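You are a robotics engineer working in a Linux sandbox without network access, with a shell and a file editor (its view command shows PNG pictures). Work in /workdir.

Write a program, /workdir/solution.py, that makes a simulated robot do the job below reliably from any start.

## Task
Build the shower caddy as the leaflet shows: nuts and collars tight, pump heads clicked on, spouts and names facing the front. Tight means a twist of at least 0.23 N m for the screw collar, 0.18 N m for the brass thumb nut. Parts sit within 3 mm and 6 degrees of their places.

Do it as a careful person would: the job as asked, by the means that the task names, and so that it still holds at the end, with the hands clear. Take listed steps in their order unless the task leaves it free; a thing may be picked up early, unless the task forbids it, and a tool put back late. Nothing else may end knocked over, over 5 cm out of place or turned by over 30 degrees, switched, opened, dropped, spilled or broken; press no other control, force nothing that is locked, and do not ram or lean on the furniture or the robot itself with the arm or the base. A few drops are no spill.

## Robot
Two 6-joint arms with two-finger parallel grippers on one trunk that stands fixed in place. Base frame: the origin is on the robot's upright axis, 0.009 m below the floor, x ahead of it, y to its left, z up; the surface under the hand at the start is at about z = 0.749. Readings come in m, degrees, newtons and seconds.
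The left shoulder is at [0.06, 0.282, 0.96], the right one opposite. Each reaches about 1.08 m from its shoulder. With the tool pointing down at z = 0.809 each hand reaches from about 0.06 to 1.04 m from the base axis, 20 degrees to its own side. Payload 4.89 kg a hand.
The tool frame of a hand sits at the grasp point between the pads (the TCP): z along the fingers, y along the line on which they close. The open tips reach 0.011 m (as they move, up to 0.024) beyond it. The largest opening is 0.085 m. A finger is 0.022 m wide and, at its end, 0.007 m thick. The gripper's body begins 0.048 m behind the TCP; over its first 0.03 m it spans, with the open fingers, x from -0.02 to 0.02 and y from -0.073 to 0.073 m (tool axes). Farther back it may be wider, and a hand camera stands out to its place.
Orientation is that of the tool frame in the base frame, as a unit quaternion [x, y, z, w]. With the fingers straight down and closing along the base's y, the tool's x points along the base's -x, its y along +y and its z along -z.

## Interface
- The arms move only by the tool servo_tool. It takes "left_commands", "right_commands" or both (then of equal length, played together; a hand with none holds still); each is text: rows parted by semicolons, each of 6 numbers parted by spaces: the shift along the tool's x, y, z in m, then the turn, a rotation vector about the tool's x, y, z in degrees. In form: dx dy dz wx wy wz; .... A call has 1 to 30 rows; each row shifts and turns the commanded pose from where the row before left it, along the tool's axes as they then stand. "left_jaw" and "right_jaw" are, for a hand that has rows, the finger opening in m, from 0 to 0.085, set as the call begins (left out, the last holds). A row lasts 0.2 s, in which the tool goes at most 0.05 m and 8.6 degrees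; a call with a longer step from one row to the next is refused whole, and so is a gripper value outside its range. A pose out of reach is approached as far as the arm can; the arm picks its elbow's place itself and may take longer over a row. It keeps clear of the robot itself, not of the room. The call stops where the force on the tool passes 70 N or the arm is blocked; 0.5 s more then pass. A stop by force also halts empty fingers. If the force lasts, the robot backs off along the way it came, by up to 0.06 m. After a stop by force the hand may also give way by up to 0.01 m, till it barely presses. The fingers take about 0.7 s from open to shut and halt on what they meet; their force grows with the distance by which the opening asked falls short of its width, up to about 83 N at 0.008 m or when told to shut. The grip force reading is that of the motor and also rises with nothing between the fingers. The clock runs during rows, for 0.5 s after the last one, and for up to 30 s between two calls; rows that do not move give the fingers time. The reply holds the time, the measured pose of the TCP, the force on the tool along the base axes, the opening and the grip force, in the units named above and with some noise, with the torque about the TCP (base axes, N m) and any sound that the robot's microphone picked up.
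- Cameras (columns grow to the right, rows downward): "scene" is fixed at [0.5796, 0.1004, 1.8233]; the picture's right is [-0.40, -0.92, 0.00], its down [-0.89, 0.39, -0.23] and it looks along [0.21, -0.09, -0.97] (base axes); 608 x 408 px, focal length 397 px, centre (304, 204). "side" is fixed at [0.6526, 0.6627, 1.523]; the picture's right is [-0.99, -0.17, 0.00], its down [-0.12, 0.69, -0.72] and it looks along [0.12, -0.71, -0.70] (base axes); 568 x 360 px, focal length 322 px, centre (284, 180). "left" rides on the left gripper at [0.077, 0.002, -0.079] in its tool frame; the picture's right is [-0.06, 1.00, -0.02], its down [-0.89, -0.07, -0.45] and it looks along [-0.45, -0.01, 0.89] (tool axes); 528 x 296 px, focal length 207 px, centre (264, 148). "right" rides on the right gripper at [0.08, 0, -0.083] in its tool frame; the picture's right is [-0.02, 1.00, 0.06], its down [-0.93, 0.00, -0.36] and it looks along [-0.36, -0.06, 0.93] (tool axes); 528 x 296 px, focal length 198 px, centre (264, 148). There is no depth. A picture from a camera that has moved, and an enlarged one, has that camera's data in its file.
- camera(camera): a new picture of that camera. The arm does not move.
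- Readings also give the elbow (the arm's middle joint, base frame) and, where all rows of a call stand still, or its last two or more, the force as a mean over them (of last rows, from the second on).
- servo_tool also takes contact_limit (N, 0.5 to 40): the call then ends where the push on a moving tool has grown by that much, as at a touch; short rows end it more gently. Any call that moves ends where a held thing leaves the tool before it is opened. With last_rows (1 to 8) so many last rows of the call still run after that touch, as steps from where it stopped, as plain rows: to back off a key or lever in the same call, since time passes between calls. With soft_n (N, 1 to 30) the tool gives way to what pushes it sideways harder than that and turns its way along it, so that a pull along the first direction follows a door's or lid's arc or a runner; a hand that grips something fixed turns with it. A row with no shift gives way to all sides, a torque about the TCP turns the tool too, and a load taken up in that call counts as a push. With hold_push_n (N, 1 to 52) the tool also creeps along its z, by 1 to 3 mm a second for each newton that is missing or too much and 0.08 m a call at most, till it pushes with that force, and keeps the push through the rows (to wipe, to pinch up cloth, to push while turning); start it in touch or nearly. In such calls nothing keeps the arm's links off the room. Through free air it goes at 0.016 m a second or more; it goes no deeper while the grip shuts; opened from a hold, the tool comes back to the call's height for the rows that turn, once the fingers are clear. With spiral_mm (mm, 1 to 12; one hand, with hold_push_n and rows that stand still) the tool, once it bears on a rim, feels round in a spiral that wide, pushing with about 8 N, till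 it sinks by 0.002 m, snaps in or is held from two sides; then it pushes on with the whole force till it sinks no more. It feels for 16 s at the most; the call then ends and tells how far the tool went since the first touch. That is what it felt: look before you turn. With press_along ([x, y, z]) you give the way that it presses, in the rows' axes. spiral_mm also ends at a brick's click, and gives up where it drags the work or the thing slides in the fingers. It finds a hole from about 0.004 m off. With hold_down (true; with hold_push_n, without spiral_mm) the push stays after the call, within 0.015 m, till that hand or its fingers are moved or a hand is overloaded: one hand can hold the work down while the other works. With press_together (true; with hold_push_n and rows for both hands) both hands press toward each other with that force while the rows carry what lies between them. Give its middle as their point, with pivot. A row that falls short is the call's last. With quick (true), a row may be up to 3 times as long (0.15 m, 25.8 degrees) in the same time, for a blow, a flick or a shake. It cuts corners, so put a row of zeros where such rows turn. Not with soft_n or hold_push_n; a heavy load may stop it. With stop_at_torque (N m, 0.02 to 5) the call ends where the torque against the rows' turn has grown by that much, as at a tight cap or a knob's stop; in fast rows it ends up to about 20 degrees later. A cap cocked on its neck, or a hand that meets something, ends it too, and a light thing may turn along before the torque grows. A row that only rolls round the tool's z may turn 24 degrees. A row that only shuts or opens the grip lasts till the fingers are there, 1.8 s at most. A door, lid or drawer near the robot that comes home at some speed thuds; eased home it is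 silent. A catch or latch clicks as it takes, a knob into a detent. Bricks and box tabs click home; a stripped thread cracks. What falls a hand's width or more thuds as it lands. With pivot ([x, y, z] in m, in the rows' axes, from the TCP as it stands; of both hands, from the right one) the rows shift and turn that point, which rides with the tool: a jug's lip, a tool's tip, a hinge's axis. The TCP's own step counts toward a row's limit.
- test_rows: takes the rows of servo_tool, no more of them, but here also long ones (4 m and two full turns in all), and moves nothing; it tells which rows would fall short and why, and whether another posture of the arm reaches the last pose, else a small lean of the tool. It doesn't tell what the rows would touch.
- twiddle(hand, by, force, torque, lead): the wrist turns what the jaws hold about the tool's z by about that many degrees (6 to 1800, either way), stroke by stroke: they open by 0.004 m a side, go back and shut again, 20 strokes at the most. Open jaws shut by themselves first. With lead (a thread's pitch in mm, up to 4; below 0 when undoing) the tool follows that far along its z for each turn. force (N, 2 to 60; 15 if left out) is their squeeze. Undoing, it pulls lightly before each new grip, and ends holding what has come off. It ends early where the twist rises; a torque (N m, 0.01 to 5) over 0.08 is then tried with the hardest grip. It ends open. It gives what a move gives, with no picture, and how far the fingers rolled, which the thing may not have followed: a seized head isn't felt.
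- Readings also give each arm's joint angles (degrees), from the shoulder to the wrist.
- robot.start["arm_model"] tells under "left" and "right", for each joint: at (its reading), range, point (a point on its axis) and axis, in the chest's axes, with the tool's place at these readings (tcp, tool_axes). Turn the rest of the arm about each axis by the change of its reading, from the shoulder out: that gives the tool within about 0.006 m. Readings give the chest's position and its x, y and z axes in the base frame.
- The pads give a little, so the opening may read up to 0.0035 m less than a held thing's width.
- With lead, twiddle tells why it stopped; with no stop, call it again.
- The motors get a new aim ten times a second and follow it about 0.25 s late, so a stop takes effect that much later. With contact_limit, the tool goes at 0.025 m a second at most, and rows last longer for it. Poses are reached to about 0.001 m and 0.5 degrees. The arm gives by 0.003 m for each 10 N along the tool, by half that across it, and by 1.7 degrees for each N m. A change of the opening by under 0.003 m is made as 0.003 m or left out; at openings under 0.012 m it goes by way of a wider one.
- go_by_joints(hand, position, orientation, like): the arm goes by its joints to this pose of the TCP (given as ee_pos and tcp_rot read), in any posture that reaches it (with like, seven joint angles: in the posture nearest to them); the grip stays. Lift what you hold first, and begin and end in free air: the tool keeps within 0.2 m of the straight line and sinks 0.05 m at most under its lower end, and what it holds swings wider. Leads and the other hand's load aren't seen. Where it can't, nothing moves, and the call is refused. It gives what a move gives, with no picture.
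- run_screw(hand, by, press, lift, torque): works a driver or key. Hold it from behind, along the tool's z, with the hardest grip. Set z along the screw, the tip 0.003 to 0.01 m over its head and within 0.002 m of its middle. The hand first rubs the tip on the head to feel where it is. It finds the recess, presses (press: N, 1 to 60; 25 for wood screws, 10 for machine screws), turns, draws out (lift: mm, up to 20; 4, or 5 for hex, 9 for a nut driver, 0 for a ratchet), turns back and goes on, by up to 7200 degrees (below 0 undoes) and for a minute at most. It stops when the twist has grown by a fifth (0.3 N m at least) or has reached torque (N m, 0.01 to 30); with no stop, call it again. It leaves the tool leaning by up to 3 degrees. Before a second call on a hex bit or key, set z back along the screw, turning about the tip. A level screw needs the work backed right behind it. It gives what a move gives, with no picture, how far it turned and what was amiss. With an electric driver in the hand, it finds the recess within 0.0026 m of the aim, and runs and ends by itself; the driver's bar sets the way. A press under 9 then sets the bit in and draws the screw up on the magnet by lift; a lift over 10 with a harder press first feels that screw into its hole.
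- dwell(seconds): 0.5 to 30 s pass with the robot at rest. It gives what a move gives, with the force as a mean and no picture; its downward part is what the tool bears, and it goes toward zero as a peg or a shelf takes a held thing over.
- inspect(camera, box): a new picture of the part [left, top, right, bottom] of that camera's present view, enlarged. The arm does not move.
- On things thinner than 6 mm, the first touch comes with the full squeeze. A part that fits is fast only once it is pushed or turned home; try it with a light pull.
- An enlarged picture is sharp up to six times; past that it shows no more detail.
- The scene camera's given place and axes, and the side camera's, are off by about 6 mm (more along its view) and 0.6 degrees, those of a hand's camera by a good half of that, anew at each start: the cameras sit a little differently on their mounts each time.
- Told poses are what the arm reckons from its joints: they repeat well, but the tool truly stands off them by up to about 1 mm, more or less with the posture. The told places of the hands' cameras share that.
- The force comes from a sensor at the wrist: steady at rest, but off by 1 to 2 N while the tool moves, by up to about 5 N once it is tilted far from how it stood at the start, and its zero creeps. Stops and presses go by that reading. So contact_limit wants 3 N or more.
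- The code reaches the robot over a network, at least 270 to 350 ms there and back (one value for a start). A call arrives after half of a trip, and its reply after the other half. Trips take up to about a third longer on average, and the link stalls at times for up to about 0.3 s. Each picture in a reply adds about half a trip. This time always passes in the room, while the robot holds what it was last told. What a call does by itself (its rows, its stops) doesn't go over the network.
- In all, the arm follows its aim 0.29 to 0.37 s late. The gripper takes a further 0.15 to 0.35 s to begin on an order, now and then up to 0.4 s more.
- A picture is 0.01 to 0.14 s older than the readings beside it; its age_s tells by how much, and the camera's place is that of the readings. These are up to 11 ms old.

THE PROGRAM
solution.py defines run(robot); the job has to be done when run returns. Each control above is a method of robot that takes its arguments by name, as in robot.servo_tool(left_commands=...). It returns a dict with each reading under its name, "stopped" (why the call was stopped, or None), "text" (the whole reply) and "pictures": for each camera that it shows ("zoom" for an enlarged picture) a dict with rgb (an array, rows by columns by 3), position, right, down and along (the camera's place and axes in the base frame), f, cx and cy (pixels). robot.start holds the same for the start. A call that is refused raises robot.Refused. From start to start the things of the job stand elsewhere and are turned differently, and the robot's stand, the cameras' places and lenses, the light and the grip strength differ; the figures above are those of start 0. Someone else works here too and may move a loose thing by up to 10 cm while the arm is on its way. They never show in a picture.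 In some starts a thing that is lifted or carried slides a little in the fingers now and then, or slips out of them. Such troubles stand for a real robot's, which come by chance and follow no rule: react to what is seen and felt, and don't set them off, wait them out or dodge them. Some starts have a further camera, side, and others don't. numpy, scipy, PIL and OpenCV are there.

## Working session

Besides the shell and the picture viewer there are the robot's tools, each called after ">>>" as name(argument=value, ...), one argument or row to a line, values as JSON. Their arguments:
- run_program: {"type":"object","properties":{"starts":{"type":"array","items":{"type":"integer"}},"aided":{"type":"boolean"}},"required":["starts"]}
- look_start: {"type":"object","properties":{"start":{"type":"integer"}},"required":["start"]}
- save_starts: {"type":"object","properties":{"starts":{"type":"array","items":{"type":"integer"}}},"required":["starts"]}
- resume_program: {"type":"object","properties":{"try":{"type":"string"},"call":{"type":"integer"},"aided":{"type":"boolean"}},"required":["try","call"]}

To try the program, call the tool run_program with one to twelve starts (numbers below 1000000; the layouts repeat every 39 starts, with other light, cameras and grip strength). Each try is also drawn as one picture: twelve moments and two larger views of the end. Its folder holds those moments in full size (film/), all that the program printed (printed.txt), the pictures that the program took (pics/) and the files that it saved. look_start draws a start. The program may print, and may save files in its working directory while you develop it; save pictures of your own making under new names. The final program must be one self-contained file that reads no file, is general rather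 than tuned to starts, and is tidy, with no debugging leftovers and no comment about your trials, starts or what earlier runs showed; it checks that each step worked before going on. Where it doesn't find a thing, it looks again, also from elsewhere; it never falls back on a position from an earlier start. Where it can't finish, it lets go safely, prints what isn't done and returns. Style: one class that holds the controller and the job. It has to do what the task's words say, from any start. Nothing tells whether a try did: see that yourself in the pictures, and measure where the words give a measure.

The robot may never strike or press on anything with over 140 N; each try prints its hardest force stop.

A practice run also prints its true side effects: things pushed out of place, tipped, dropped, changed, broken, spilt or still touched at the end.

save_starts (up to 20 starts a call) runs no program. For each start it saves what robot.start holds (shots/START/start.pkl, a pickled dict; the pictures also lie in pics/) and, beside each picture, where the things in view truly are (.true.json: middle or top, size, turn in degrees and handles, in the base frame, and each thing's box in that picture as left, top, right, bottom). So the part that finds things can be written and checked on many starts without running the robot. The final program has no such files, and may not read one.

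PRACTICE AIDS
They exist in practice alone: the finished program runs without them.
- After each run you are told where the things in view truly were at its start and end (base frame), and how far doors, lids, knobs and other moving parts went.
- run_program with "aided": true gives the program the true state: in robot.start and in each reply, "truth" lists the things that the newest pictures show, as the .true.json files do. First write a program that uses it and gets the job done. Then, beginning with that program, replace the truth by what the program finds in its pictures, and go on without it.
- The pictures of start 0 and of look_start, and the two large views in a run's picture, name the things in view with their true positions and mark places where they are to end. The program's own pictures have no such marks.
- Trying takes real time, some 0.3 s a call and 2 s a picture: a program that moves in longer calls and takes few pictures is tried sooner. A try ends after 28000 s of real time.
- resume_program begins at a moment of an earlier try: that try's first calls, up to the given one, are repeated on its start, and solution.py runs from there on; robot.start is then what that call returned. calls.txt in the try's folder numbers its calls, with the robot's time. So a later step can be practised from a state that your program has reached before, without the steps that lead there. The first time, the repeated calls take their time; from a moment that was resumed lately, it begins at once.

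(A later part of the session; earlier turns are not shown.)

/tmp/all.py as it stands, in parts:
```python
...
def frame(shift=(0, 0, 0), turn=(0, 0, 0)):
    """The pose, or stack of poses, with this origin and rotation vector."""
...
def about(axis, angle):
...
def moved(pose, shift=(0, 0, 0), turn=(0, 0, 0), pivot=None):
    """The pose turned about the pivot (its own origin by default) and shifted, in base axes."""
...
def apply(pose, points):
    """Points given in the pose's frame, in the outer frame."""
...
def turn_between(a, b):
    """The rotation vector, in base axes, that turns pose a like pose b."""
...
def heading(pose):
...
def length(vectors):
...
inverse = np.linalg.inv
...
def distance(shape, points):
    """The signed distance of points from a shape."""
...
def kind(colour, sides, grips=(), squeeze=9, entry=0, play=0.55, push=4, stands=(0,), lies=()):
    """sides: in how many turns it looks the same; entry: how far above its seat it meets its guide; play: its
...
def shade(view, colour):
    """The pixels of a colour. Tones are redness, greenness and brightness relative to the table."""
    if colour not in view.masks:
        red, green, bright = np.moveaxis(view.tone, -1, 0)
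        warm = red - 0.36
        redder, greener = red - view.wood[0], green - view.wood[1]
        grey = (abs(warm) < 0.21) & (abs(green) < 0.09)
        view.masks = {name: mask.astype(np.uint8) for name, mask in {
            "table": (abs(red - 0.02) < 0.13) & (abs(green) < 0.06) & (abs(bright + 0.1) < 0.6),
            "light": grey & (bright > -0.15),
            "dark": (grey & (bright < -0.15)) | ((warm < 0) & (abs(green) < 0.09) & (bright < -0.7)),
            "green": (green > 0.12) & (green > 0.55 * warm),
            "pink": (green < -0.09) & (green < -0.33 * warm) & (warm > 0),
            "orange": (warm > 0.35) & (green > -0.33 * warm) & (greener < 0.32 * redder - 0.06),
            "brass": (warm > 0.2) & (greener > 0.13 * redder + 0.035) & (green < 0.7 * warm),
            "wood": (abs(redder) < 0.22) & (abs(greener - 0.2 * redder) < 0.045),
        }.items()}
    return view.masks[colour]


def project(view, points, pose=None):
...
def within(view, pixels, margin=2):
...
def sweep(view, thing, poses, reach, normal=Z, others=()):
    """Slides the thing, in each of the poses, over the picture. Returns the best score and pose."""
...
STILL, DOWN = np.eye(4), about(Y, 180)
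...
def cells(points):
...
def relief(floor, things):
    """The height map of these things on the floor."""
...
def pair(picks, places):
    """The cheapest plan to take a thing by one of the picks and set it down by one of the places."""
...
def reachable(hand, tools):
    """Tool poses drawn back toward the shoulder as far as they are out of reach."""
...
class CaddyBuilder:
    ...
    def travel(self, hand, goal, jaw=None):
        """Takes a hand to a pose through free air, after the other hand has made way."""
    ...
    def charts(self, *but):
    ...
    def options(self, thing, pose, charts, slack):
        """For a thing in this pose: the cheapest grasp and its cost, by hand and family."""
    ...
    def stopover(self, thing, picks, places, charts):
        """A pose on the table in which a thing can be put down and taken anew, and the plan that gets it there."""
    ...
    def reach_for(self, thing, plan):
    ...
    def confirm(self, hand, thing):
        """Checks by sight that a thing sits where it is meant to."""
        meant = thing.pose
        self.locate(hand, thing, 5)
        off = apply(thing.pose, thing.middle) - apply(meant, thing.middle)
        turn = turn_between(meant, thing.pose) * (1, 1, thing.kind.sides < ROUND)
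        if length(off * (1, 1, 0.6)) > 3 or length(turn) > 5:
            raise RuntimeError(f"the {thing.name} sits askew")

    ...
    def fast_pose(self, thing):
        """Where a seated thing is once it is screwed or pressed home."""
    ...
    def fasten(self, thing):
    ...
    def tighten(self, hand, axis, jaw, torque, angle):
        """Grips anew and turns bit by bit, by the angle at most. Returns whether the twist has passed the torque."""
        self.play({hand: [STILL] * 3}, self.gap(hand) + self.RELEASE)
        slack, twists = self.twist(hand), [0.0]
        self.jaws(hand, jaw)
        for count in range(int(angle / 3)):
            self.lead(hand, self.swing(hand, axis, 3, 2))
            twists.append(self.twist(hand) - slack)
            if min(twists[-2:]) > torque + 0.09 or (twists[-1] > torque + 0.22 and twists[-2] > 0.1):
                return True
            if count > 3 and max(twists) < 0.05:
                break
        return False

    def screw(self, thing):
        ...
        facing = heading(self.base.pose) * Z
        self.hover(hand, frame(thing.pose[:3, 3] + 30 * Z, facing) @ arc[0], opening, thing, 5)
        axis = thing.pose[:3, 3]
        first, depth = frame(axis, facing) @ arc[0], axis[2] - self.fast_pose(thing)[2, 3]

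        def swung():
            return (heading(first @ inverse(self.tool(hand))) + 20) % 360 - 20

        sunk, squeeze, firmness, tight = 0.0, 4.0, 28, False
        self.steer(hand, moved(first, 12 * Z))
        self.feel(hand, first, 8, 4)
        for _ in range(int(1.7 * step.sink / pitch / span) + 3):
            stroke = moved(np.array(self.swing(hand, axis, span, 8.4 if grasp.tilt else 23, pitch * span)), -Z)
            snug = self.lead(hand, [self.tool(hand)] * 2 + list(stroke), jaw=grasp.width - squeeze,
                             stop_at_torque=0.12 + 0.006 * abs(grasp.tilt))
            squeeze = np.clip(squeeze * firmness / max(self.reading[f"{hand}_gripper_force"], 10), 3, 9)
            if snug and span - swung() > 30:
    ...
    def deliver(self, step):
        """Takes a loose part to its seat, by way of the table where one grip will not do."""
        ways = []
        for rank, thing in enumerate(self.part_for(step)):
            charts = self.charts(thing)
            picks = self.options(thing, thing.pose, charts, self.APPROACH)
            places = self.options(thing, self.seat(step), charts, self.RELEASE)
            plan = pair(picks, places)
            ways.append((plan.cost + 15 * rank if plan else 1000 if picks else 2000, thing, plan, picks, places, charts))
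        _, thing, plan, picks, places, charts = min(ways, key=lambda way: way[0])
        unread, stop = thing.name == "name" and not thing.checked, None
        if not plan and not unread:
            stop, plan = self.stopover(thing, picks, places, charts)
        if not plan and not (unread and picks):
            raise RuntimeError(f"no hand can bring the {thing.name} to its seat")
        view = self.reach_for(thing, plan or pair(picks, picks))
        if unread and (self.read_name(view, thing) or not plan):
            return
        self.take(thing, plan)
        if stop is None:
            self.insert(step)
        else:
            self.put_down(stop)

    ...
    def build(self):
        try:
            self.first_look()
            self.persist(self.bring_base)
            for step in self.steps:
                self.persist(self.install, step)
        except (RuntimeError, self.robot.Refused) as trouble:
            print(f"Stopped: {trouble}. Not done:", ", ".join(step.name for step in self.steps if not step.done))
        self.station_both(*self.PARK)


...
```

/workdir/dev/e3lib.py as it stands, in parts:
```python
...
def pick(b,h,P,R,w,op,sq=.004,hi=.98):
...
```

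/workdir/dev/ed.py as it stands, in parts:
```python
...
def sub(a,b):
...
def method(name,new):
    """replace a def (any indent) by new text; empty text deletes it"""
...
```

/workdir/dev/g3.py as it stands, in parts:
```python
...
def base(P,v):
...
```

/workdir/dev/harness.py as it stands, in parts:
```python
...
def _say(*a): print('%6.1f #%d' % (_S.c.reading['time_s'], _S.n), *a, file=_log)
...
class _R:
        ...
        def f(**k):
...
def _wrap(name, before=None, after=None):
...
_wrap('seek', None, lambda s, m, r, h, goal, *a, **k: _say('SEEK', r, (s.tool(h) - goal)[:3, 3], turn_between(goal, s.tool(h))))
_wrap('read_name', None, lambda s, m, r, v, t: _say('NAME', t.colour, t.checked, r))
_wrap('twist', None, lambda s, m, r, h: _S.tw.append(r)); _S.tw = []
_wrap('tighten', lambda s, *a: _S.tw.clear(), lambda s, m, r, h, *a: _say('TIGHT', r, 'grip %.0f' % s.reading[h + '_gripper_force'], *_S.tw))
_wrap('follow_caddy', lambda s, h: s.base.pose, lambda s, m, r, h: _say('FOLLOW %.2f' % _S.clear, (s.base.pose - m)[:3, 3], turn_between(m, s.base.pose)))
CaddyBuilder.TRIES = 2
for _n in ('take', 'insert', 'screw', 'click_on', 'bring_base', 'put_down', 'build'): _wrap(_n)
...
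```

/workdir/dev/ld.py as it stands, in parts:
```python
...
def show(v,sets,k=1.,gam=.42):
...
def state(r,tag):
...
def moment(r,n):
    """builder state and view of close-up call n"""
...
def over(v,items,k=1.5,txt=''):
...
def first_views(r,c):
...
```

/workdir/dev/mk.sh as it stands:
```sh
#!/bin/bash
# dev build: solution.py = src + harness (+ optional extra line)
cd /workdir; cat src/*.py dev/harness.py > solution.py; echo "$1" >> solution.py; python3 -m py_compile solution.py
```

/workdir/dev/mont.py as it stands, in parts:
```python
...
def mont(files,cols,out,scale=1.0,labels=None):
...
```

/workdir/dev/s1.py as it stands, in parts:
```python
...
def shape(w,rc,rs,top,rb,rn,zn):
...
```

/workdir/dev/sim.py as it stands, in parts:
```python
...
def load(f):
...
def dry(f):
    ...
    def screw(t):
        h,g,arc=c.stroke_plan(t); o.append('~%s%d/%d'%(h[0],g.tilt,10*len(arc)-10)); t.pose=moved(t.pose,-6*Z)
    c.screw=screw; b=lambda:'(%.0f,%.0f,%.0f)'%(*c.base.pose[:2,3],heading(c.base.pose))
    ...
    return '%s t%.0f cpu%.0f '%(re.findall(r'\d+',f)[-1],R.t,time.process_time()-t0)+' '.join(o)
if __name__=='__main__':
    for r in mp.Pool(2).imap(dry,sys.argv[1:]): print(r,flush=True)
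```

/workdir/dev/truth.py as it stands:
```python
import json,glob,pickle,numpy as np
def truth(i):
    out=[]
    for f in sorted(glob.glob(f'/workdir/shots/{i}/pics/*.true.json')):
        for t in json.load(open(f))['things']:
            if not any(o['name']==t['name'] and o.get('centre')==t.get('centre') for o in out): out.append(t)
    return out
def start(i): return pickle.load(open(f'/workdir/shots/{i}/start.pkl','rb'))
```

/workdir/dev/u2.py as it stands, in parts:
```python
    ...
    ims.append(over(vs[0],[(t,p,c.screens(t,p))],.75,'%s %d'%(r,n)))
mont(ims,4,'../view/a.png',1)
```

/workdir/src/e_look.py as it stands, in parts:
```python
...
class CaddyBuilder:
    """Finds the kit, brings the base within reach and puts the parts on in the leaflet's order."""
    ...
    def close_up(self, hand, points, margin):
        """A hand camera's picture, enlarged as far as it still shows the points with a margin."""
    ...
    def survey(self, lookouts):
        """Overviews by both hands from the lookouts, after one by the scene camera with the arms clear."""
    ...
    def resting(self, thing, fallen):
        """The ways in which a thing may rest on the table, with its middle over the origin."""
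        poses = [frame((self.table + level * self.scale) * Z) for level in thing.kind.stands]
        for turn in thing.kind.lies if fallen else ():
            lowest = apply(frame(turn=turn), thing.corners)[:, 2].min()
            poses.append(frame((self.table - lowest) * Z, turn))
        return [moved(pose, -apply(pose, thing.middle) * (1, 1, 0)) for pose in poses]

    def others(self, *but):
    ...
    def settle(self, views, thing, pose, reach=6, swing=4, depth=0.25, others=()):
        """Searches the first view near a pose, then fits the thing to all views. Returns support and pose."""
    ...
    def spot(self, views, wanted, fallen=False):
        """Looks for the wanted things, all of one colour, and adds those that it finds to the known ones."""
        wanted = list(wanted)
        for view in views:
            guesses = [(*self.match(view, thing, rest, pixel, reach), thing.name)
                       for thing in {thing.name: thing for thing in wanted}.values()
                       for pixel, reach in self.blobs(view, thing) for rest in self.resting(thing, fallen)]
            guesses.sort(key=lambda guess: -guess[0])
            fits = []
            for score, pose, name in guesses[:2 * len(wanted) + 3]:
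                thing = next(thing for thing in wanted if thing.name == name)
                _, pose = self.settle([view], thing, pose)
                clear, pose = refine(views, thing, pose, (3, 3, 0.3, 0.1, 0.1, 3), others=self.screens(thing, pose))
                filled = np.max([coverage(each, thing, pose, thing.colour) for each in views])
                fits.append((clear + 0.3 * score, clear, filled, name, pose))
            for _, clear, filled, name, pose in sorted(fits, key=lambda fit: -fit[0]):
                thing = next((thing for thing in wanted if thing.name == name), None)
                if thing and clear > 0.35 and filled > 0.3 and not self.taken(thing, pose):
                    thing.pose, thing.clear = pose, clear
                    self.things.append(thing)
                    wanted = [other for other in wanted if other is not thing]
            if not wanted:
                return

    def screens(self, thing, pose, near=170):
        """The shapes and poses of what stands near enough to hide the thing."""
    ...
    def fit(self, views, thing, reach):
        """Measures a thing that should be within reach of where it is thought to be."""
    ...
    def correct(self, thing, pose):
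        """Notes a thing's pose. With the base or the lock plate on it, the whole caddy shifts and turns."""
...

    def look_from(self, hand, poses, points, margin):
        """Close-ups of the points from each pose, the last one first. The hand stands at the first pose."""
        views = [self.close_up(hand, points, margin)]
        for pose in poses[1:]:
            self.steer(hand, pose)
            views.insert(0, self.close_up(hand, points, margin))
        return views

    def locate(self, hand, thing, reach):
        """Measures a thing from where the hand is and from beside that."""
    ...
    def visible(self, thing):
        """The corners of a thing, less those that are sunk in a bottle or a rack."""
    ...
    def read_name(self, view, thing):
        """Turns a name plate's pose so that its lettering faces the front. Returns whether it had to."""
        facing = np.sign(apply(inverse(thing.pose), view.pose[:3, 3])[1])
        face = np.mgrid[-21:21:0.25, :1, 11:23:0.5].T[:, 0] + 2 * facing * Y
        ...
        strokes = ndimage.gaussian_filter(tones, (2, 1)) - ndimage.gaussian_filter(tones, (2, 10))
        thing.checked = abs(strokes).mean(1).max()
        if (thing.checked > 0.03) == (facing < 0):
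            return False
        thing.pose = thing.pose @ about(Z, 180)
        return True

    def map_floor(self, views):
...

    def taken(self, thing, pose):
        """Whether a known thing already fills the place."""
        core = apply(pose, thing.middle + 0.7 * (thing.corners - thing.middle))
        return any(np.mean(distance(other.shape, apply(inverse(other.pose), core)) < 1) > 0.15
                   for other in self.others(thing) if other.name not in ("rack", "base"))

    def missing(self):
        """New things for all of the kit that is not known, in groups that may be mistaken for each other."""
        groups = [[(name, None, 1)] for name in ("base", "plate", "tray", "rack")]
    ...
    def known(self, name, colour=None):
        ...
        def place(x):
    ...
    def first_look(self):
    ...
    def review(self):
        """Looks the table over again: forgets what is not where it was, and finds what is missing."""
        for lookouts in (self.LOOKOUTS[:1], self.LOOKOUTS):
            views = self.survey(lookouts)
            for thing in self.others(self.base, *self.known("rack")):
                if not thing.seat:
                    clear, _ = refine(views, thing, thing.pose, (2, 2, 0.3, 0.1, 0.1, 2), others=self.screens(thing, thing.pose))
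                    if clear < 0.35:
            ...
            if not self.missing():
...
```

```bash
cd /workdir/dev && cat > p3.py <<'E'
from ed import *
sub('''        thing.checked = abs(strokes).mean(1).max()
        if (thing.checked > 0.03) == (facing < 0):
            return False
        thing.pose = thing.pose @ about(Z, 180)
        return True
''','''        if (abs(strokes).mean(1).max() > 0.06) != (facing < 0):
            thing.pose = thing.pose @ about(Z, 180)
        thing.checked = True
''')
sub(' faces the front. Returns whether it had to."""',' faces the front."""')
sub('''        unread, stop = thing.name == "name" and not thing.checked, None
        if not plan and not unread:
            stop, plan = self.stopover(thing, picks, places, charts)
        if not plan and not (unread and picks):
            raise RuntimeError(f"no hand can bring the {thing.name} to its seat")
        view = self.reach_for(thing, plan or pair(picks, picks))
        if unread and (self.read_name(view, thing) or not plan):
            return
''','''        if thing.name == "name" and not thing.checked and picks:
            looks = {key: pick for key, pick in picks.items() if pick[1].closing % 180 == 0 and pick[1].tilt < 20}
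            return self.read_name(self.reach_for(thing, pair(looks or picks, picks)), thing)
        stop, plan = (None, plan) if plan else self.stopover(thing, picks, places, charts)
        if not plan:
            raise RuntimeError(f"no hand can bring the {thing.name} to its seat")
        self.reach_for(thing, plan)
''')
method('follow_caddy','''
    def follow_caddy(self, hand, pivot):
        """Looks from higher up whether the caddy has turned along."""
        landmark = self.landmark()
        above = frame(apply(landmark.pose, landmark.middle) * (1, 1, 0) + (0, 0, self.table + 260))
        self.travel(hand, reachable(hand, above @ about(Y, -10) @ DOWN))
        self.find_caddy([self.close_up(hand, self.visible(landmark), 40)], pivot)
''')
sub('''    def look_from(self''','''    def find_caddy(self, views, pivot):
        """Measures the caddy, which may have been shifted or have turned about the pivot."""
        landmark, fits = self.landmark(), []
        for swing, reach in ((0, 4), (50, 14), (30, 110)):
            poses = moved(landmark.pose, turn=np.outer(np.arange(-swing, swing + 1, 2), Z), pivot=pivot)
            fits.append(self.settle(views, landmark, sweep(views[0], landmark, poses, reach)[1], 8, 2))
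        clear, pose = max(fits, key=lambda fit: fit[0])
        if clear < 0.3:
            raise RuntimeError("the caddy is not to be seen")
        self.correct(landmark, pose)

    def look_from(self''')
sub('''        self.locate(hand, thing, 5)
        if not tight or thing.pose[2, 3] > self.fast_pose(thing)[2, 3] + 2.8:
            raise RuntimeError(f"the {thing.name} does not get tight")
        self.follow_caddy(hand)
''','''        self.locate(hand, thing, 5)
        self.follow_caddy(hand, axis)
        if not tight or thing.pose[2, 3] > self.fast_pose(thing)[2, 3] + 2.8:
            raise RuntimeError(f"the {thing.name} does not get tight")
''')
sub('torque + 0.09 or','torque + 0.07 or')
sub('0.0, 4.0, 28, False','0.0, 4.0, 25, False')
sub('''            views = self.survey(lookouts)
''','''            views = self.survey(lookouts)
            self.find_caddy(views, self.base.pose[:3, 3])
''')
E
python3 p3.py; python3 - <<'E'
s=open('/workdir/dev/harness.py').read()
a=s.index("_wrap('follow_caddy'"); b=s.index('\n',a)
s=s[:a]+"_wrap('find_caddy', lambda s, *a: s.base.pose, lambda s, m, r, *a: _say('FOLLOW', (s.base.pose - m)[:3, 3], turn_between(m, s.base.pose)))"+s[b:]
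s=s.replace("_wrap('read_name', None, lambda s, m, r, v, t: _say('NAME', t.colour, t.checked, r))","_wrap('read_name', lambda s, v, t: t.pose, lambda s, m, r, v, t: _say('NAME', t.colour, m is not t.pose))").replace("TRIES = 2","TRIES = 3")
open('/workdir/dev/harness.py','w').write(s)
s=open('/workdir/dev/sim.py').read()
s=s.replace("t.pose=moved(t.pose,-6*Z)","c.fasten(t)")
open('/workdir/dev/sim.py','w').write(s)
E
cat > u1.py <<'E'
from ld import *
for r,n in (('018_7',157),('018_7',200)):
    c,v=moment(r,n); t=c.landmark(); p=t.pose; t0=time.time(); c.find_caddy([v],[n for n in c.known('nut') if n.seat][0].pose[:3,3]); print((t.pose-p)[:3,3],turn_between(p,t.pose),time.time()-t0)
E
python3 u1.py; python3 sim.py ../runs/018_start*/ov/first.pkl; cd ..; dev/mk.sh
```

```text
[1.77 0.37 0.03] [-0.   -0.01 -1.09] 0.47731494903564453
[ 56.3  -20.35   0.02] [ -0.    -0.01 -29.42] 0.46399545669555664
1 t591 cpu9 (853,-27,-79) (853,-27,-79) tra:r0(3) bot:l-5(5) bot:l-15(8) bot:l-25(15) pla:l-25(17) nut:l0(1) ~l0/300 nut:r-10(5) ~r0/300 pum:r-25(13) pum:r-20(10) pum:r-15(8) col:l-10(9) ~l0/300 col:l-20(14) ~r-20/150 col:r-25(19) ~r-10/160 hea:l-10(5) hea:l-20(12) hea:r-10(7) nam:r0(7) nam:r-20(10) nam:r5(42) nam:r-25(38) nam:r0(8) nam:r-25(22)
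4 t517 cpu6 (883,-84,-91) bas:r-5(4) (852,-80,-83) tra:r0(3) bot:l-15(8) bot:l-25(13) bot:l-35(18) pla:r0(14) nut:r-15(9) ~l0/300 nut:r-30(33) ~r0/300 pum:r-20(10) pum:r-15(8) pum:r-10(5) col:r-15(12) ~r-15/140 col:r-10(9) ~r0/300 col:r-5(7) ~r0/300 hea:r-15(8) hea:r-10(5) hea:r-5(18) nam:r-20(14) nam:r-25(28) nam:r-15(34)
5 t598 cpu8 (888,151,-93) bas:l-5(3) (860,120,-79) tra:l0(2) bot:l0(0) bot:l-5(3) bot:l-15(8) pla:l-10(9) nut:l0(0) ~l0/300 nut:r-20(11) ~r-35/130 pum:l-45(24) pum:r-40(20) pum:r-30(17) col:l0(4) ~l0/300 col:l-10(10) ~l0/300 col:l-15(13) ~l-20/130 hea:l-5(3) hea:l-10(10) hea:l-20(15) nam:r0(7) nam:r-20(10) nam:r0(7) nam:r-20(19) nam:r-15(34)
7 t552 cpu8 (903,39,-109) bas:l-20(10) (868,0,-95) tra:r-5(7) bot:l-15(8) bot:l-20(10) bot:l-25(13) pla:r-30(21) nut:l-10(5) ~l-10/170 nut:r-5(3) ~r0/300 pum:r-30(17) pum:r-25(13) pum:r-15(8) col:l-15(12) ~l-15/140 col:l-20(14) ~r-30/140 col:l-25(17) ~r-10/150 hea:l-15(8) hea:l-20(10) !!no hand can bring the head to its seat nam:r-20(14) nam:r0(1) nam:l-25(23) nam:r-30(24)
```

```bash
cd /workdir/dev && cat > top.py <<'E'
# top view of relief maps: top.py file.pkl...
from sim import *
def topview(c,txt=''):
    ch=relief(c.floor,c.things)-c.table; im=cv2.applyColorMap((np.sqrt(np.clip(ch+2,0,170)/170)*255).astype('u1'),cv2.COLORMAP_TURBO)[560:40:-1,1060:140:-1].copy()
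    for t in c.things:
        i,j=cells(apply(t.pose,t.middle)); cv2.putText(im,t.name[:3],(1060-int(j)-12,560-int(i)-14),0,.45,(255,255,255),1)
    for x in range(500,1200,100): cv2.putText(im,str(x),(0,560-int((x-400)/1.5)),0,.45,(255,255,255),1)
    cv2.putText(im,txt,(60,20),0,.7,(255,255,255),2); return im
if __name__=='__main__': mont([topview(load(f),re.findall(r'\d+',f)[1]) for f in sys.argv[1:]],min(2,len(sys.argv)-1),'../view/a.png',1)
E
python3 top.py ../runs/018_start7/ov/first.pkl; cat > u4.py <<'E'
from sim import *
c=load('../runs/018_start7/ov/first.pkl')
for t in c.known('head'):
    p=c.options(t,t.pose,c.charts(t),14); print(t.pose[:3,3],heading(t.pose),len(p),sorted((k[0][0],v[1].closing,v[1].tilt,round(v[0])) for k,v in p.items())[:0])
E
python3 u4.py
```

```text
[653.35 454.38 739.44] -54.301312416350676 178 []
[796.63 211.41 738.46] -87.22654245252008 245 []
[721.33 -32.59 738.97] 139.81350428729078 0 []
```

View /workdir/view/a.png

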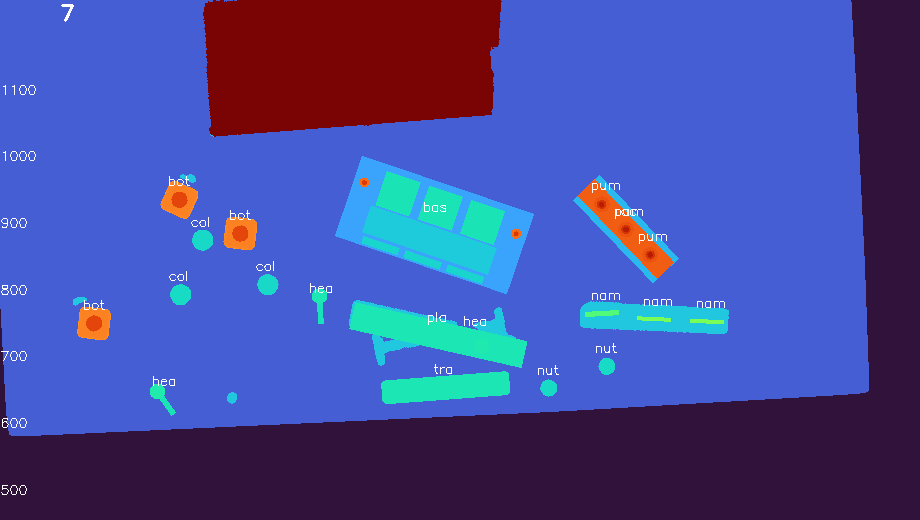

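```bash
cd /workdir/dev && cat > u5.py <<'E'
from ld import *
c=state('018_7','first'); vs=first_views('018_7',c); ims=[]
print([(t.name,round(t.clear,2)) for t in c.things if hasattr(t,'clear')])
for P in ((640,340,748),(721,-32,748)):
  for v in vs:
    u=project(v,np.array(P,float))
    if within(v,u,10):
        im=show(v,[]); m=np.dstack([shade(v,k)*255 for k in ('table','light','dark')])
        ims.append(np.vstack([cv2.resize(cv2.getRectSubPix(i,(100,100),tuple(u)),None,fx=1.6,fy=1.6) for i in (im,m)]))
mont(ims,10,'../view/a.png',1)
E
python3 u5.py
```

```text
[('plate', np.float64(0.88)), ('tray', np.float64(0.87)), ('rack', np.float64(0.77)), ('bottle', np.float64(0.78)), ('bottle', np.float64(0.83)), ('bottle', np.float64(0.86)), ('name', np.float64(0.68)), ('name', np.float64(0.64)), ('name', np.float64(0.55)), ('pump', np.float64(0.65)), ('pump', np.float64(0.63)), ('pump', np.float64(0.6)), ('collar', np.float64(0.84)), ('collar', np.float64(0.8)), ('head', np.float64(0.76)), ('collar', np.float64(0.7)), ('head', np.float64(0.65)), ('head', np.float64(0.71)), ('nut', np.float64(0.79)), ('nut', np.float64(0.79))]
```

View /workdir/view/a.png

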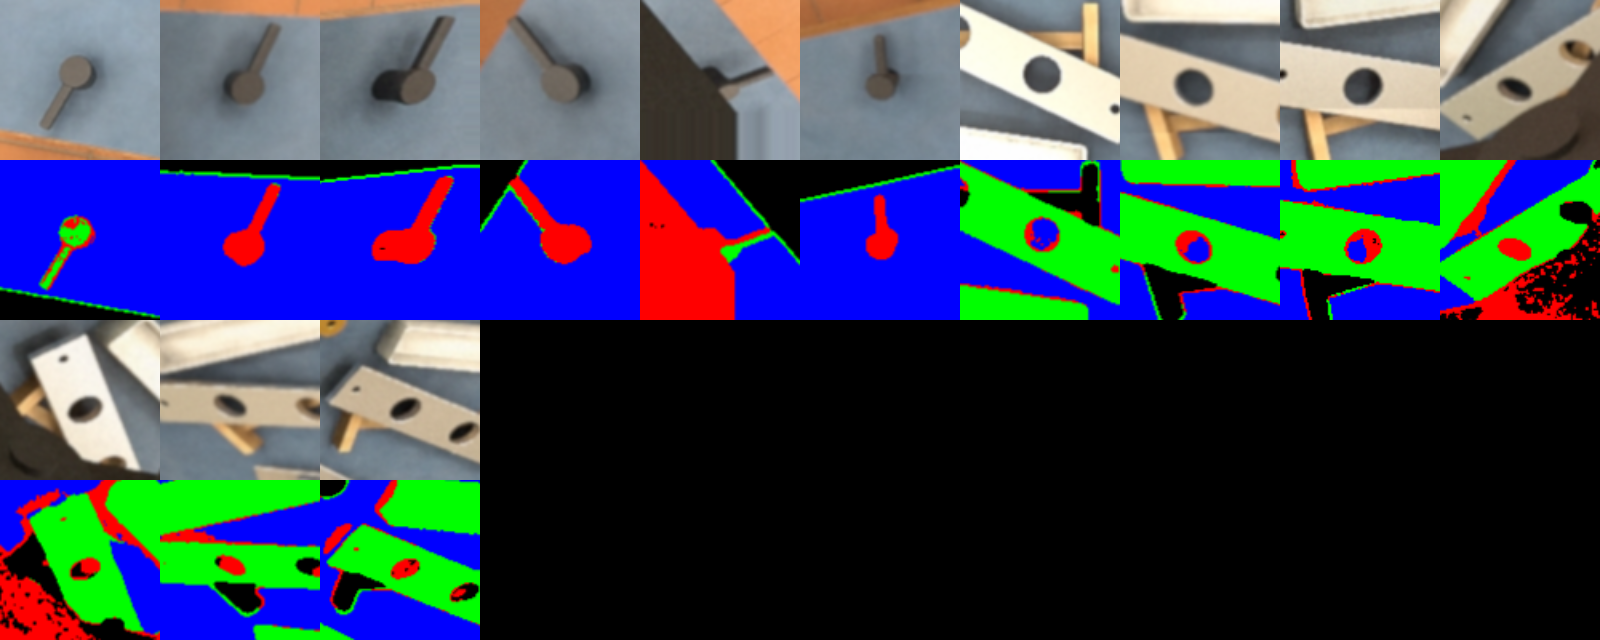

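```bash
cd /workdir/dev && cat > p4.py <<'E'
from ed import *
sub('"dark": (grey & (bright < -0.15))','"dark": (grey & (bright < 0.05))')
sub('''        wanted = list(wanted)
        for view in views:''','''        wanted, fits = list(wanted), []
        for view in views:''')
sub('''            fits = []
            for score, pose, name in guesses''','''            for score, pose, name in guesses''')
sub('''                if thing and clear > 0.35 and filled > 0.3 and not self.taken(thing, pose):''',
'''                sure = clear > (0.35 if view is views[-1] else 0.52) and filled > 0.3
                if thing and sure and not self.taken(thing, pose):''')
method('taken','''
    def taken(self, thing, pose):
        """Whether a known thing, its through holes included, already fills the place."""
        core = apply(pose, thing.middle + 0.7 * (thing.corners - thing.middle))
        solids = [(other.shape[(other.shape[:, 8] > 0) | (other.shape[:, 4] > 0)], inverse(other.pose))
                  for other in self.others(thing) if other.name not in ("rack", "base")]
        return any(np.mean(distance(shape, apply(back, core)) < 1) > 0.15 for shape, back in solids)
''')
sub('''            self.first_look()
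''','''            self.first_look()
            if self.missing():
                self.review()
''')
E
python3 p4.py; cat > fl.py <<'E'
# offline first look on saved runs: fl.py 018_7 ...  (writes /tmp/cN.pkl), compares with the truth
from ld import *
import multiprocessing as mp
def go(r):
    i=int(r.split('_')[1]); c0=state(r,'first'); c=CaddyBuilder(Record(start=start(i%39))); c.lens,c.mount,c.reading=c0.lens,c0.mount,c0.reading
    c.survey=lambda l:first_views(r,c); t0=time.process_time(); c.first_look()
    pickle.dump({k:getattr(c,k) for k in ('scale','table','floor','things','base')},open('/tmp/c%d.pkl'%i,'wb'))
    ch=['%s@%.0f,%.0f(%.0f)'%(t.name,*t.pose[:2,3],d) for t in c.things for d in [min([length((t.pose-o.pose)[:3,3]) for o in c0.known(t.name,t.colour)]+[999])] if d>3]
    return '%s cpu%.0f s%.4f missing %s weak %s changed %s'%(r,time.process_time()-t0,c.scale,[t.name for g in c.missing() for t in g],['%s %.2f'%(t.name,t.clear) for t in c.things if getattr(t,'clear',1)<.56],ch)
if __name__=='__main__':
    for o in mp.Pool(2).imap(go,sys.argv[1:]): print(o,flush=True)
E
python3 fl.py 018_1 018_4 018_5 018_7 016_2 014_3 014_6; cd ..; dev/mk.sh
```

```text
018_1 cpu23 s0.9926 missing [] weak [] changed []
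018_4 cpu26 s1.0028 missing [] weak [] changed ['nut@846,346(469)']
018_5 cpu21 s1.0793 missing [] weak [] changed []
018_7 cpu22 s0.9540 missing [] weak [] changed ['name@766,-211(8)', 'head@644,342(112)']
016_2 cpu22 s0.9596 missing [] weak ['name 0.54', 'name 0.54'] changed ['name@802,-186(7)']multiprocessing.pool.RemoteTraceback: 
"""
Traceback (most recent call last):
  File "/workdir/dev/fl.py", line 5, in go
    i=int(r.split('_')[1]); c0=state(r,'first'); c=CaddyBuilder(Record(start=start(i%39))); c.lens,c.mount,c.reading=c0.lens,c0.mount,c0.reading
                               ~~~~~^^^^^^^^^^^
  File "/workdir/dev/ld.py", line 29, in state
    c=CaddyBuilder(Record(start=start(int(r.split('_')[1])%39))); d=rundir(r); c.floor=pickle.load(open(d+'/ov/first.pkl','rb'))['floor']
                                                                                                   ~~~~^^^^^^^^^^^^^^^^^^^^^^^^
FileNotFoundError: [Errno 2] No such file or directory: '/workdir/runs/014_start3/ov/first.pkl'
"""

The above exception was the direct cause of the following exception:

Traceback (most recent call last):
  File "/workdir/dev/fl.py", line 11, in <module>
    for o in mp.Pool(2).imap(go,sys.argv[1:]): print(o,flush=True)
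             ~~~~~~~~~~~~~~~^^^^^^^^^^^^^^^^^
FileNotFoundError: [Errno 2] No such file or directory: '/workdir/runs/014_start3/ov/first.pkl'
```

```bash
cd /workdir/dev && cat > u5.py <<'E'
from ld import *
ims=[]
for r,name in (('018_4','nut'),('018_7','name'),('016_2','name')):
  i=int(r[4:]); c0=state(r,'first'); c=state(r,'first'); vars(c).update(pickle.load(open('/tmp/c%d.pkl'%i,'rb'))); vs=first_views(r,c)
  print(r,[(t.pose[:3,3],round(heading(t.pose)),round(t.clear,2)) for t in c0.known(name)],'\n   ',[(t.pose[:3,3],round(heading(t.pose)),round(t.clear,2)) for t in c.known(name)],c.table)
  t=max(c.known(name),key=lambda t:min(length((t.pose-o.pose)[:3,3]) for o in c0.known(name)))
  for v in vs:
    u=project(v,apply(t.pose,t.middle)); im=over(v,[(t,t.pose,c.screens(t,t.pose))],2)
    ims.append(cv2.getRectSubPix(im,(220,200),tuple(np.clip(2*u,0,3000))))
mont(ims,7,'../view/a.png',1)
E
python3 u5.py | sed 's/np.float64//g; s/array//g'
```

```text
018_4 [(([ 644.84, -334.81,  735.33]), 0, (0.82)), (([ 725.63, -107.99,  735.28]), -1, (0.69))] 
    [(([ 644.84, -334.81,  735.28]), 0, (0.82)), (([845.53, 345.62, 735.  ]), 0, (0.76))] 735.3148008223549
018_7 [(([ 758.91, -369.99,  745.07]), 87, (0.68)), (([ 762.5 , -290.39,  745.  ]), 87, (0.64)), (([ 771.66, -212.65,  739.05]), 93, (0.55))] 
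    [(([ 758.1 , -370.01,  744.99]), 87, (0.66)), (([ 761.85, -290.21,  744.93]), 87, (0.61)), (([ 765.54, -211.21,  744.59]), 87, (0.59))] 739.0134907263911
016_2 [(([ 775.44, -344.05,  740.03]), 81, (0.62)), (([ 787.74, -265.2 ,  739.67]), 81, (0.53)), (([ 799.66, -179.01,  739.74]), 80, (0.44))] 
    [(([ 774.71, -342.57,  739.74]), 81, (0.63)), (([ 786.79, -263.54,  739.45]), 81, (0.54)), (([ 802.45, -185.73,  739.49]), 83, (0.54))] 733.8993589891838
```

View /workdir/view/a.png

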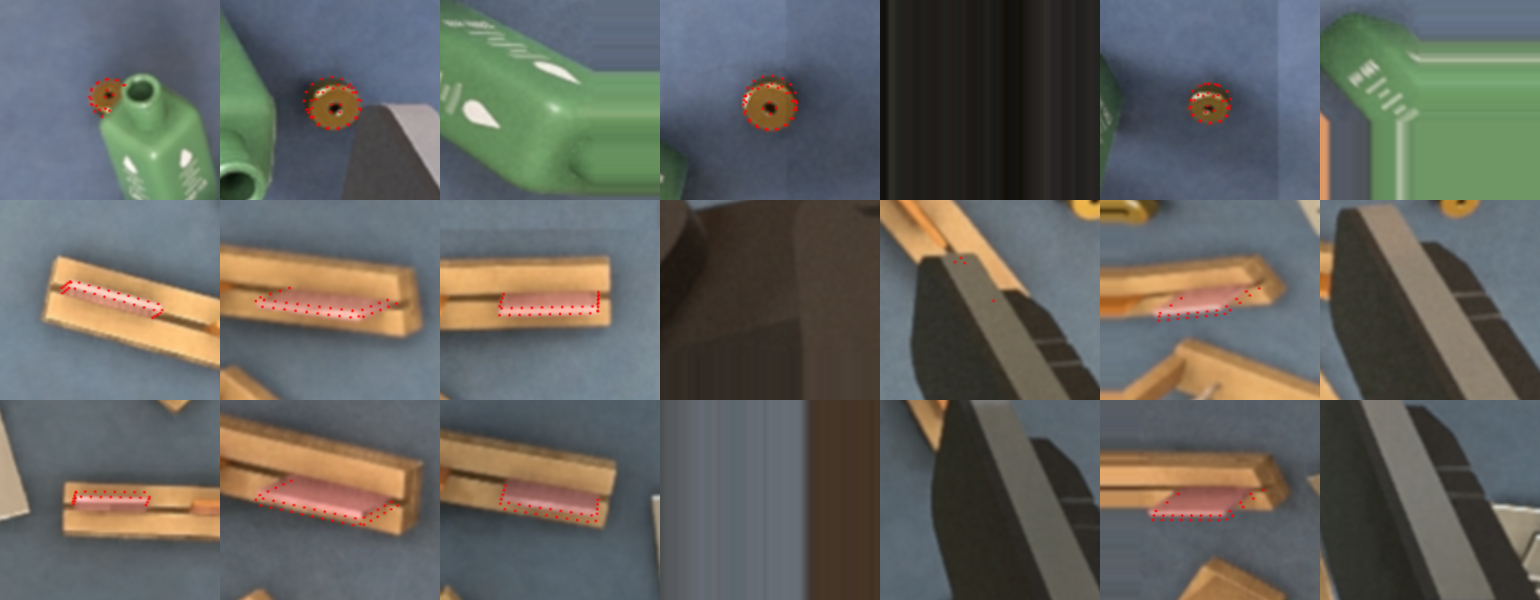

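```bash
cd /workdir/dev && python3 - <<'E'
from ed import *
sub('for level in thing.kind.stands]','for level in thing.kind.stands[:1 + fallen]]')
E
cd ..; dev/mk.sh
```

```text
(no output)
```

>>> run_program(
  starts=[11,12,13,14],
)

```text
start 11: the program ran to its end; ended at 1519 s after 753 calls; force stops 0; side effects: none; picture: runs/019_start11/film.png
truly, at the start (base frame, m): caddy base middle [0.907, 0.122, 0.807], turned -79.0 degrees; green caddy bottle middle [0.834, 0.585, 0.803], turned 86.0 degrees; dip tube pump middle [0.857, -0.192, 0.823], turned -79.0 degrees; green name plate middle [0.745, -0.145, 0.758], turned -84.0 degrees; orange caddy bottle middle [0.81, 0.346, 0.803], turned -28.0 degrees; dip tube pump middle [0.849, -0.251, 0.823], turned -50.0 degrees; orange name plate middle [0.761, -0.312, 0.758], turned -84.0 degrees; pink caddy bottle middle [0.847, 0.42, 0.803], turned -69.0 degrees; dip tube pump middle [0.84, -0.309, 0.823], turned -167.0 degrees; pink name plate middle [0.754, -0.234, 0.758], turned 96.0 degrees; lock plate middle [0.748, 0.113, 0.751], turned 100.0 degrees; white drip tray middle [0.669, 0.09, 0.746], turned -78.0 degrees; screw collar middle [0.709, 0.318, 0.745], turned -61.0 degrees; pump head middle [0.624, 0.241, 0.747], turned -98.0 degrees; screw collar middle [0.742, 0.417, 0.745], turned 39.0 degrees; pump head middle [0.656, 0.35, 0.747], turned -84.0 degrees
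truly, at the end (base frame, m): caddy base middle [0.885, 0.046, 0.807], turned -83.0 degrees; green caddy bottle middle [0.906, 0.124, 0.811], turned 6.0 degrees; dip tube pump middle [0.906, 0.124, 0.841], turned -54.0 degrees; green name plate middle [0.813, 0.113, 0.759], turned -83.0 degrees; orange caddy bottle middle [0.915, 0.049, 0.811], turned -84.0 degrees; dip tube pump middle [0.915, 0.049, 0.841], turned -29.0 degrees; orange name plate middle [0.761, -0.312, 0.758], turned -84.0 degrees; pink caddy bottle middle [0.925, -0.025, 0.811], turned -83.0 degrees; dip tube pump middle [0.924, -0.025, 0.841], turned -162.0 degrees; pink name plate middle [0.822, 0.038, 0.759], turned -83.0 degrees; lock plate middle [0.916, 0.05, 0.855], turned 97.0 degrees; white drip tray middle [0.859, 0.042, 0.754], turned -83.0 degrees; screw collar middle [0.925, -0.025, 0.876], turned 19.0 degrees; pump head middle [0.907, -0.027, 0.916], turned -84.0 degrees; screw collar middle [0.915, 0.049, 0.876], turned 118.0 degrees; pump head middle [0.898, 0.047, 0.916], turned -82.0 degrees
the name is not where it should be
no name is to be seen
no name is to be seen
no hand can bring the name to its seat
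Stopped: no hand can bring the name to its seat. Not done: name

start 12: the program ran to its end; ended at 1227 s after 567 calls; force stops 0; side effects: none; picture: runs/019_start12/film.png
truly, at the start (base frame, m): caddy base middle [0.888, -0.194, 0.813], turned 87.0 degrees; green caddy bottle middle [0.985, 0.045, 0.809], turned -44.0 degrees; dip tube pump middle [0.795, -0.454, 0.828], turned -55.0 degrees; green name plate middle [0.683, -0.582, 0.768], turned 76.0 degrees; orange caddy bottle middle [0.872, 0.058, 0.809], turned -91.0 degrees; dip tube pump middle [0.803, -0.509, 0.828], turned -130.0 degrees; orange name plate middle [0.724, -0.422, 0.768], turned 76.0 degrees; pink caddy bottle middle [0.761, 0.273, 0.809], turned 98.0 degrees; dip tube pump middle [0.81, -0.563, 0.828], turned -157.0 degrees; pink name plate middle [0.704, -0.502, 0.768], turned 76.0 degrees; lock plate middle [0.738, -0.174, 0.763], turned 80.0 degrees; white drip tray middle [0.653, -0.159, 0.757], turned 100.0 degrees; screw collar middle [0.818, 0.012, 0.756], turned -130.0 degrees; pump head middle [0.722, 0.047, 0.758], turned -95.0 degrees; screw collar middle [0.805, 0.09, 0.756], turned -96.0 degrees; pump head middle [0.724, 0.106, 0.758], turned -121.0 degrees
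truly, at the end (base frame, m): caddy base middle [0.868, -0.182, 0.813], turned -97.0 degrees; green caddy bottle middle [0.905, -0.116, 0.816], turned -8.0 degrees; dip tube pump middle [0.904, -0.116, 0.844], turned -20.0 degrees; green name plate middle [0.67, -0.579, 0.764], turned -105.0 degrees; orange caddy bottle middle [0.896, -0.185, 0.816], turned -98.0 degrees; dip tube pump middle [0.896, -0.185, 0.844], turned -96.0 degrees; orange name plate middle [0.724, -0.422, 0.768], turned 76.0 degrees; pink caddy bottle middle [0.887, -0.254, 0.816], turned 82.0 degrees; dip tube pump middle [0.887, -0.254, 0.844], turned -125.0 degrees; pink name plate middle [0.704, -0.502, 0.768], turned 76.0 degrees; lock plate middle [0.895, -0.186, 0.857], turned 83.0 degrees; white drip tray middle [0.844, -0.178, 0.764], turned 83.0 degrees; screw collar middle [0.887, -0.254, 0.876], turned -52.0 degrees; pump head middle [0.871, -0.251, 0.913], turned -98.0 degrees; screw collar middle [0.896, -0.185, 0.876], turned -38.0 degrees; pump head middle [0.88, -0.183, 0.913], turned -97.0 degrees
the name is not where it should be
the name is not where it should be
the name is not where it should be
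Stopped: the name is not where it should be. Not done: name, name, name

start 13: the program ran to its end; ended at 1270 s after 625 calls; force stops 0; side effects: none; picture: runs/019_start13/film.png
truly, at the start (base frame, m): caddy base middle [0.851, 0.048, 0.794], turned -78.0 degrees; green caddy bottle middle [1.013, 0.277, 0.791], turned -112.0 degrees; dip tube pump middle [0.893, -0.187, 0.808], turned -120.0 degrees; green name plate middle [0.771, -0.186, 0.751], turned -107.0 degrees; orange caddy bottle middle [0.7, 0.531, 0.791], turned 166.0 degrees; dip tube pump middle [0.888, -0.239, 0.808], turned 23.0 degrees; orange name plate middle [0.748, -0.261, 0.751], turned 73.0 degrees; pink caddy bottle middle [1.018, 0.474, 0.791], turned -61.0 degrees; dip tube pump middle [0.883, -0.29, 0.808], turned -87.0 degrees; pink name plate middle [0.725, -0.336, 0.751], turned -107.0 degrees; lock plate middle [0.689, 0.027, 0.747], turned -91.0 degrees; white drip tray middle [0.604, 0.062, 0.741], turned 96.0 degrees; screw collar middle [0.831, 0.349, 0.74], turned -135.0 degrees; pump head middle [0.645, -0.163, 0.742], turned -19.0 degrees; screw collar middle [0.77, 0.312, 0.74], turned -95.0 degrees; pump head middle [0.685, 0.231, 0.742], turned -116.0 degrees
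truly, at the end (base frame, m): caddy base middle [0.813, 0.022, 0.794], turned -89.0 degrees; green caddy bottle middle [0.838, 0.089, 0.797], turned -89.0 degrees; dip tube pump middle [0.838, 0.088, 0.823], turned -100.0 degrees; green name plate middle [0.756, 0.087, 0.752], turned -89.0 degrees; orange caddy bottle middle [0.839, 0.023, 0.797], turned 90.0 degrees; dip tube pump middle [0.839, 0.023, 0.823], turned 44.0 degrees; orange name plate middle [0.758, 0.022, 0.752], turned -89.0 degrees; pink caddy bottle middle [0.84, -0.043, 0.797], turned -91.0 degrees; dip tube pump middle [0.841, -0.044, 0.823], turned -68.0 degrees; pink name plate middle [0.759, -0.045, 0.752], turned -89.0 degrees; lock plate middle [0.84, 0.022, 0.835], turned -89.0 degrees; white drip tray middle [0.789, 0.022, 0.748], turned 91.0 degrees; screw collar middle [0.839, 0.023, 0.854], turned 177.0 degrees; pump head middle [0.826, -0.044, 0.889], turned -89.0 degrees; screw collar middle [0.84, -0.043, 0.854], turned -124.0 degrees; pump head middle [0.824, 0.022, 0.889], turned -88.0 degrees

start 14: the program ran to its end; ended at 1556 s after 721 calls; force stops 0; side effects: none; picture: runs/019_start14/film.png
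truly, at the start (base frame, m): caddy base middle [0.904, 0.024, 0.797], turned -105.0 degrees; green caddy bottle middle [0.952, 0.21, 0.794], turned 34.0 degrees; dip tube pump middle [0.856, -0.203, 0.812], turned 101.0 degrees; green name plate middle [0.745, -0.393, 0.752], turned 79.0 degrees; orange caddy bottle middle [0.954, 0.366, 0.794], turned -143.0 degrees; dip tube pump middle [0.852, -0.258, 0.812], turned 150.0 degrees; orange name plate middle [0.76, -0.31, 0.752], turned -101.0 degrees; pink caddy bottle middle [0.744, 0.472, 0.794], turned -85.0 degrees; dip tube pump middle [0.846, -0.313, 0.812], turned -140.0 degrees; pink name plate middle [0.775, -0.228, 0.752], turned -101.0 degrees; lock plate middle [0.77, 0.037, 0.747], turned 84.0 degrees; white drip tray middle [0.685, -0.024, 0.74], turned 88.0 degrees; screw collar middle [0.676, 0.159, 0.739], turned -52.0 degrees; pump head middle [0.823, 0.214, 0.741], turned 60.0 degrees; screw collar middle [0.652, 0.249, 0.739], turned 26.0 degrees; pump head middle [0.742, 0.356, 0.741], turned -90.0 degrees
truly, at the end (base frame, m): caddy base middle [0.904, 0.025, 0.797], turned -105.0 degrees; green caddy bottle middle [0.95, 0.085, 0.801], turned -16.0 degrees; dip tube pump middle [0.95, 0.086, 0.828], turned 128.0 degrees; green name plate middle [0.866, 0.109, 0.753], turned -105.0 degrees; orange caddy bottle middle [0.932, 0.018, 0.801], turned 165.0 degrees; dip tube pump middle [0.933, 0.018, 0.828], turned 174.0 degrees; orange name plate middle [0.847, 0.041, 0.753], turned -105.0 degrees; pink caddy bottle middle [0.913, -0.051, 0.801], turned -105.0 degrees; dip tube pump middle [0.913, -0.051, 0.828], turned -115.0 degrees; pink name plate middle [0.829, -0.027, 0.753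], turned -105.0 degrees; lock plate middle [0.932, 0.016, 0.842], turned 75.0 degrees; white drip tray middle [0.88, 0.032, 0.748], turned 75.0 degrees; screw collar middle [0.932, 0.018, 0.861], turned 39.0 degrees; pump head middle [0.898, -0.046, 0.899], turned -106.0 degrees; screw collar middle [0.95, 0.085, 0.861], turned 87.0 degrees; pump head middle [0.917, 0.022, 0.899], turned -105.0 degrees
```

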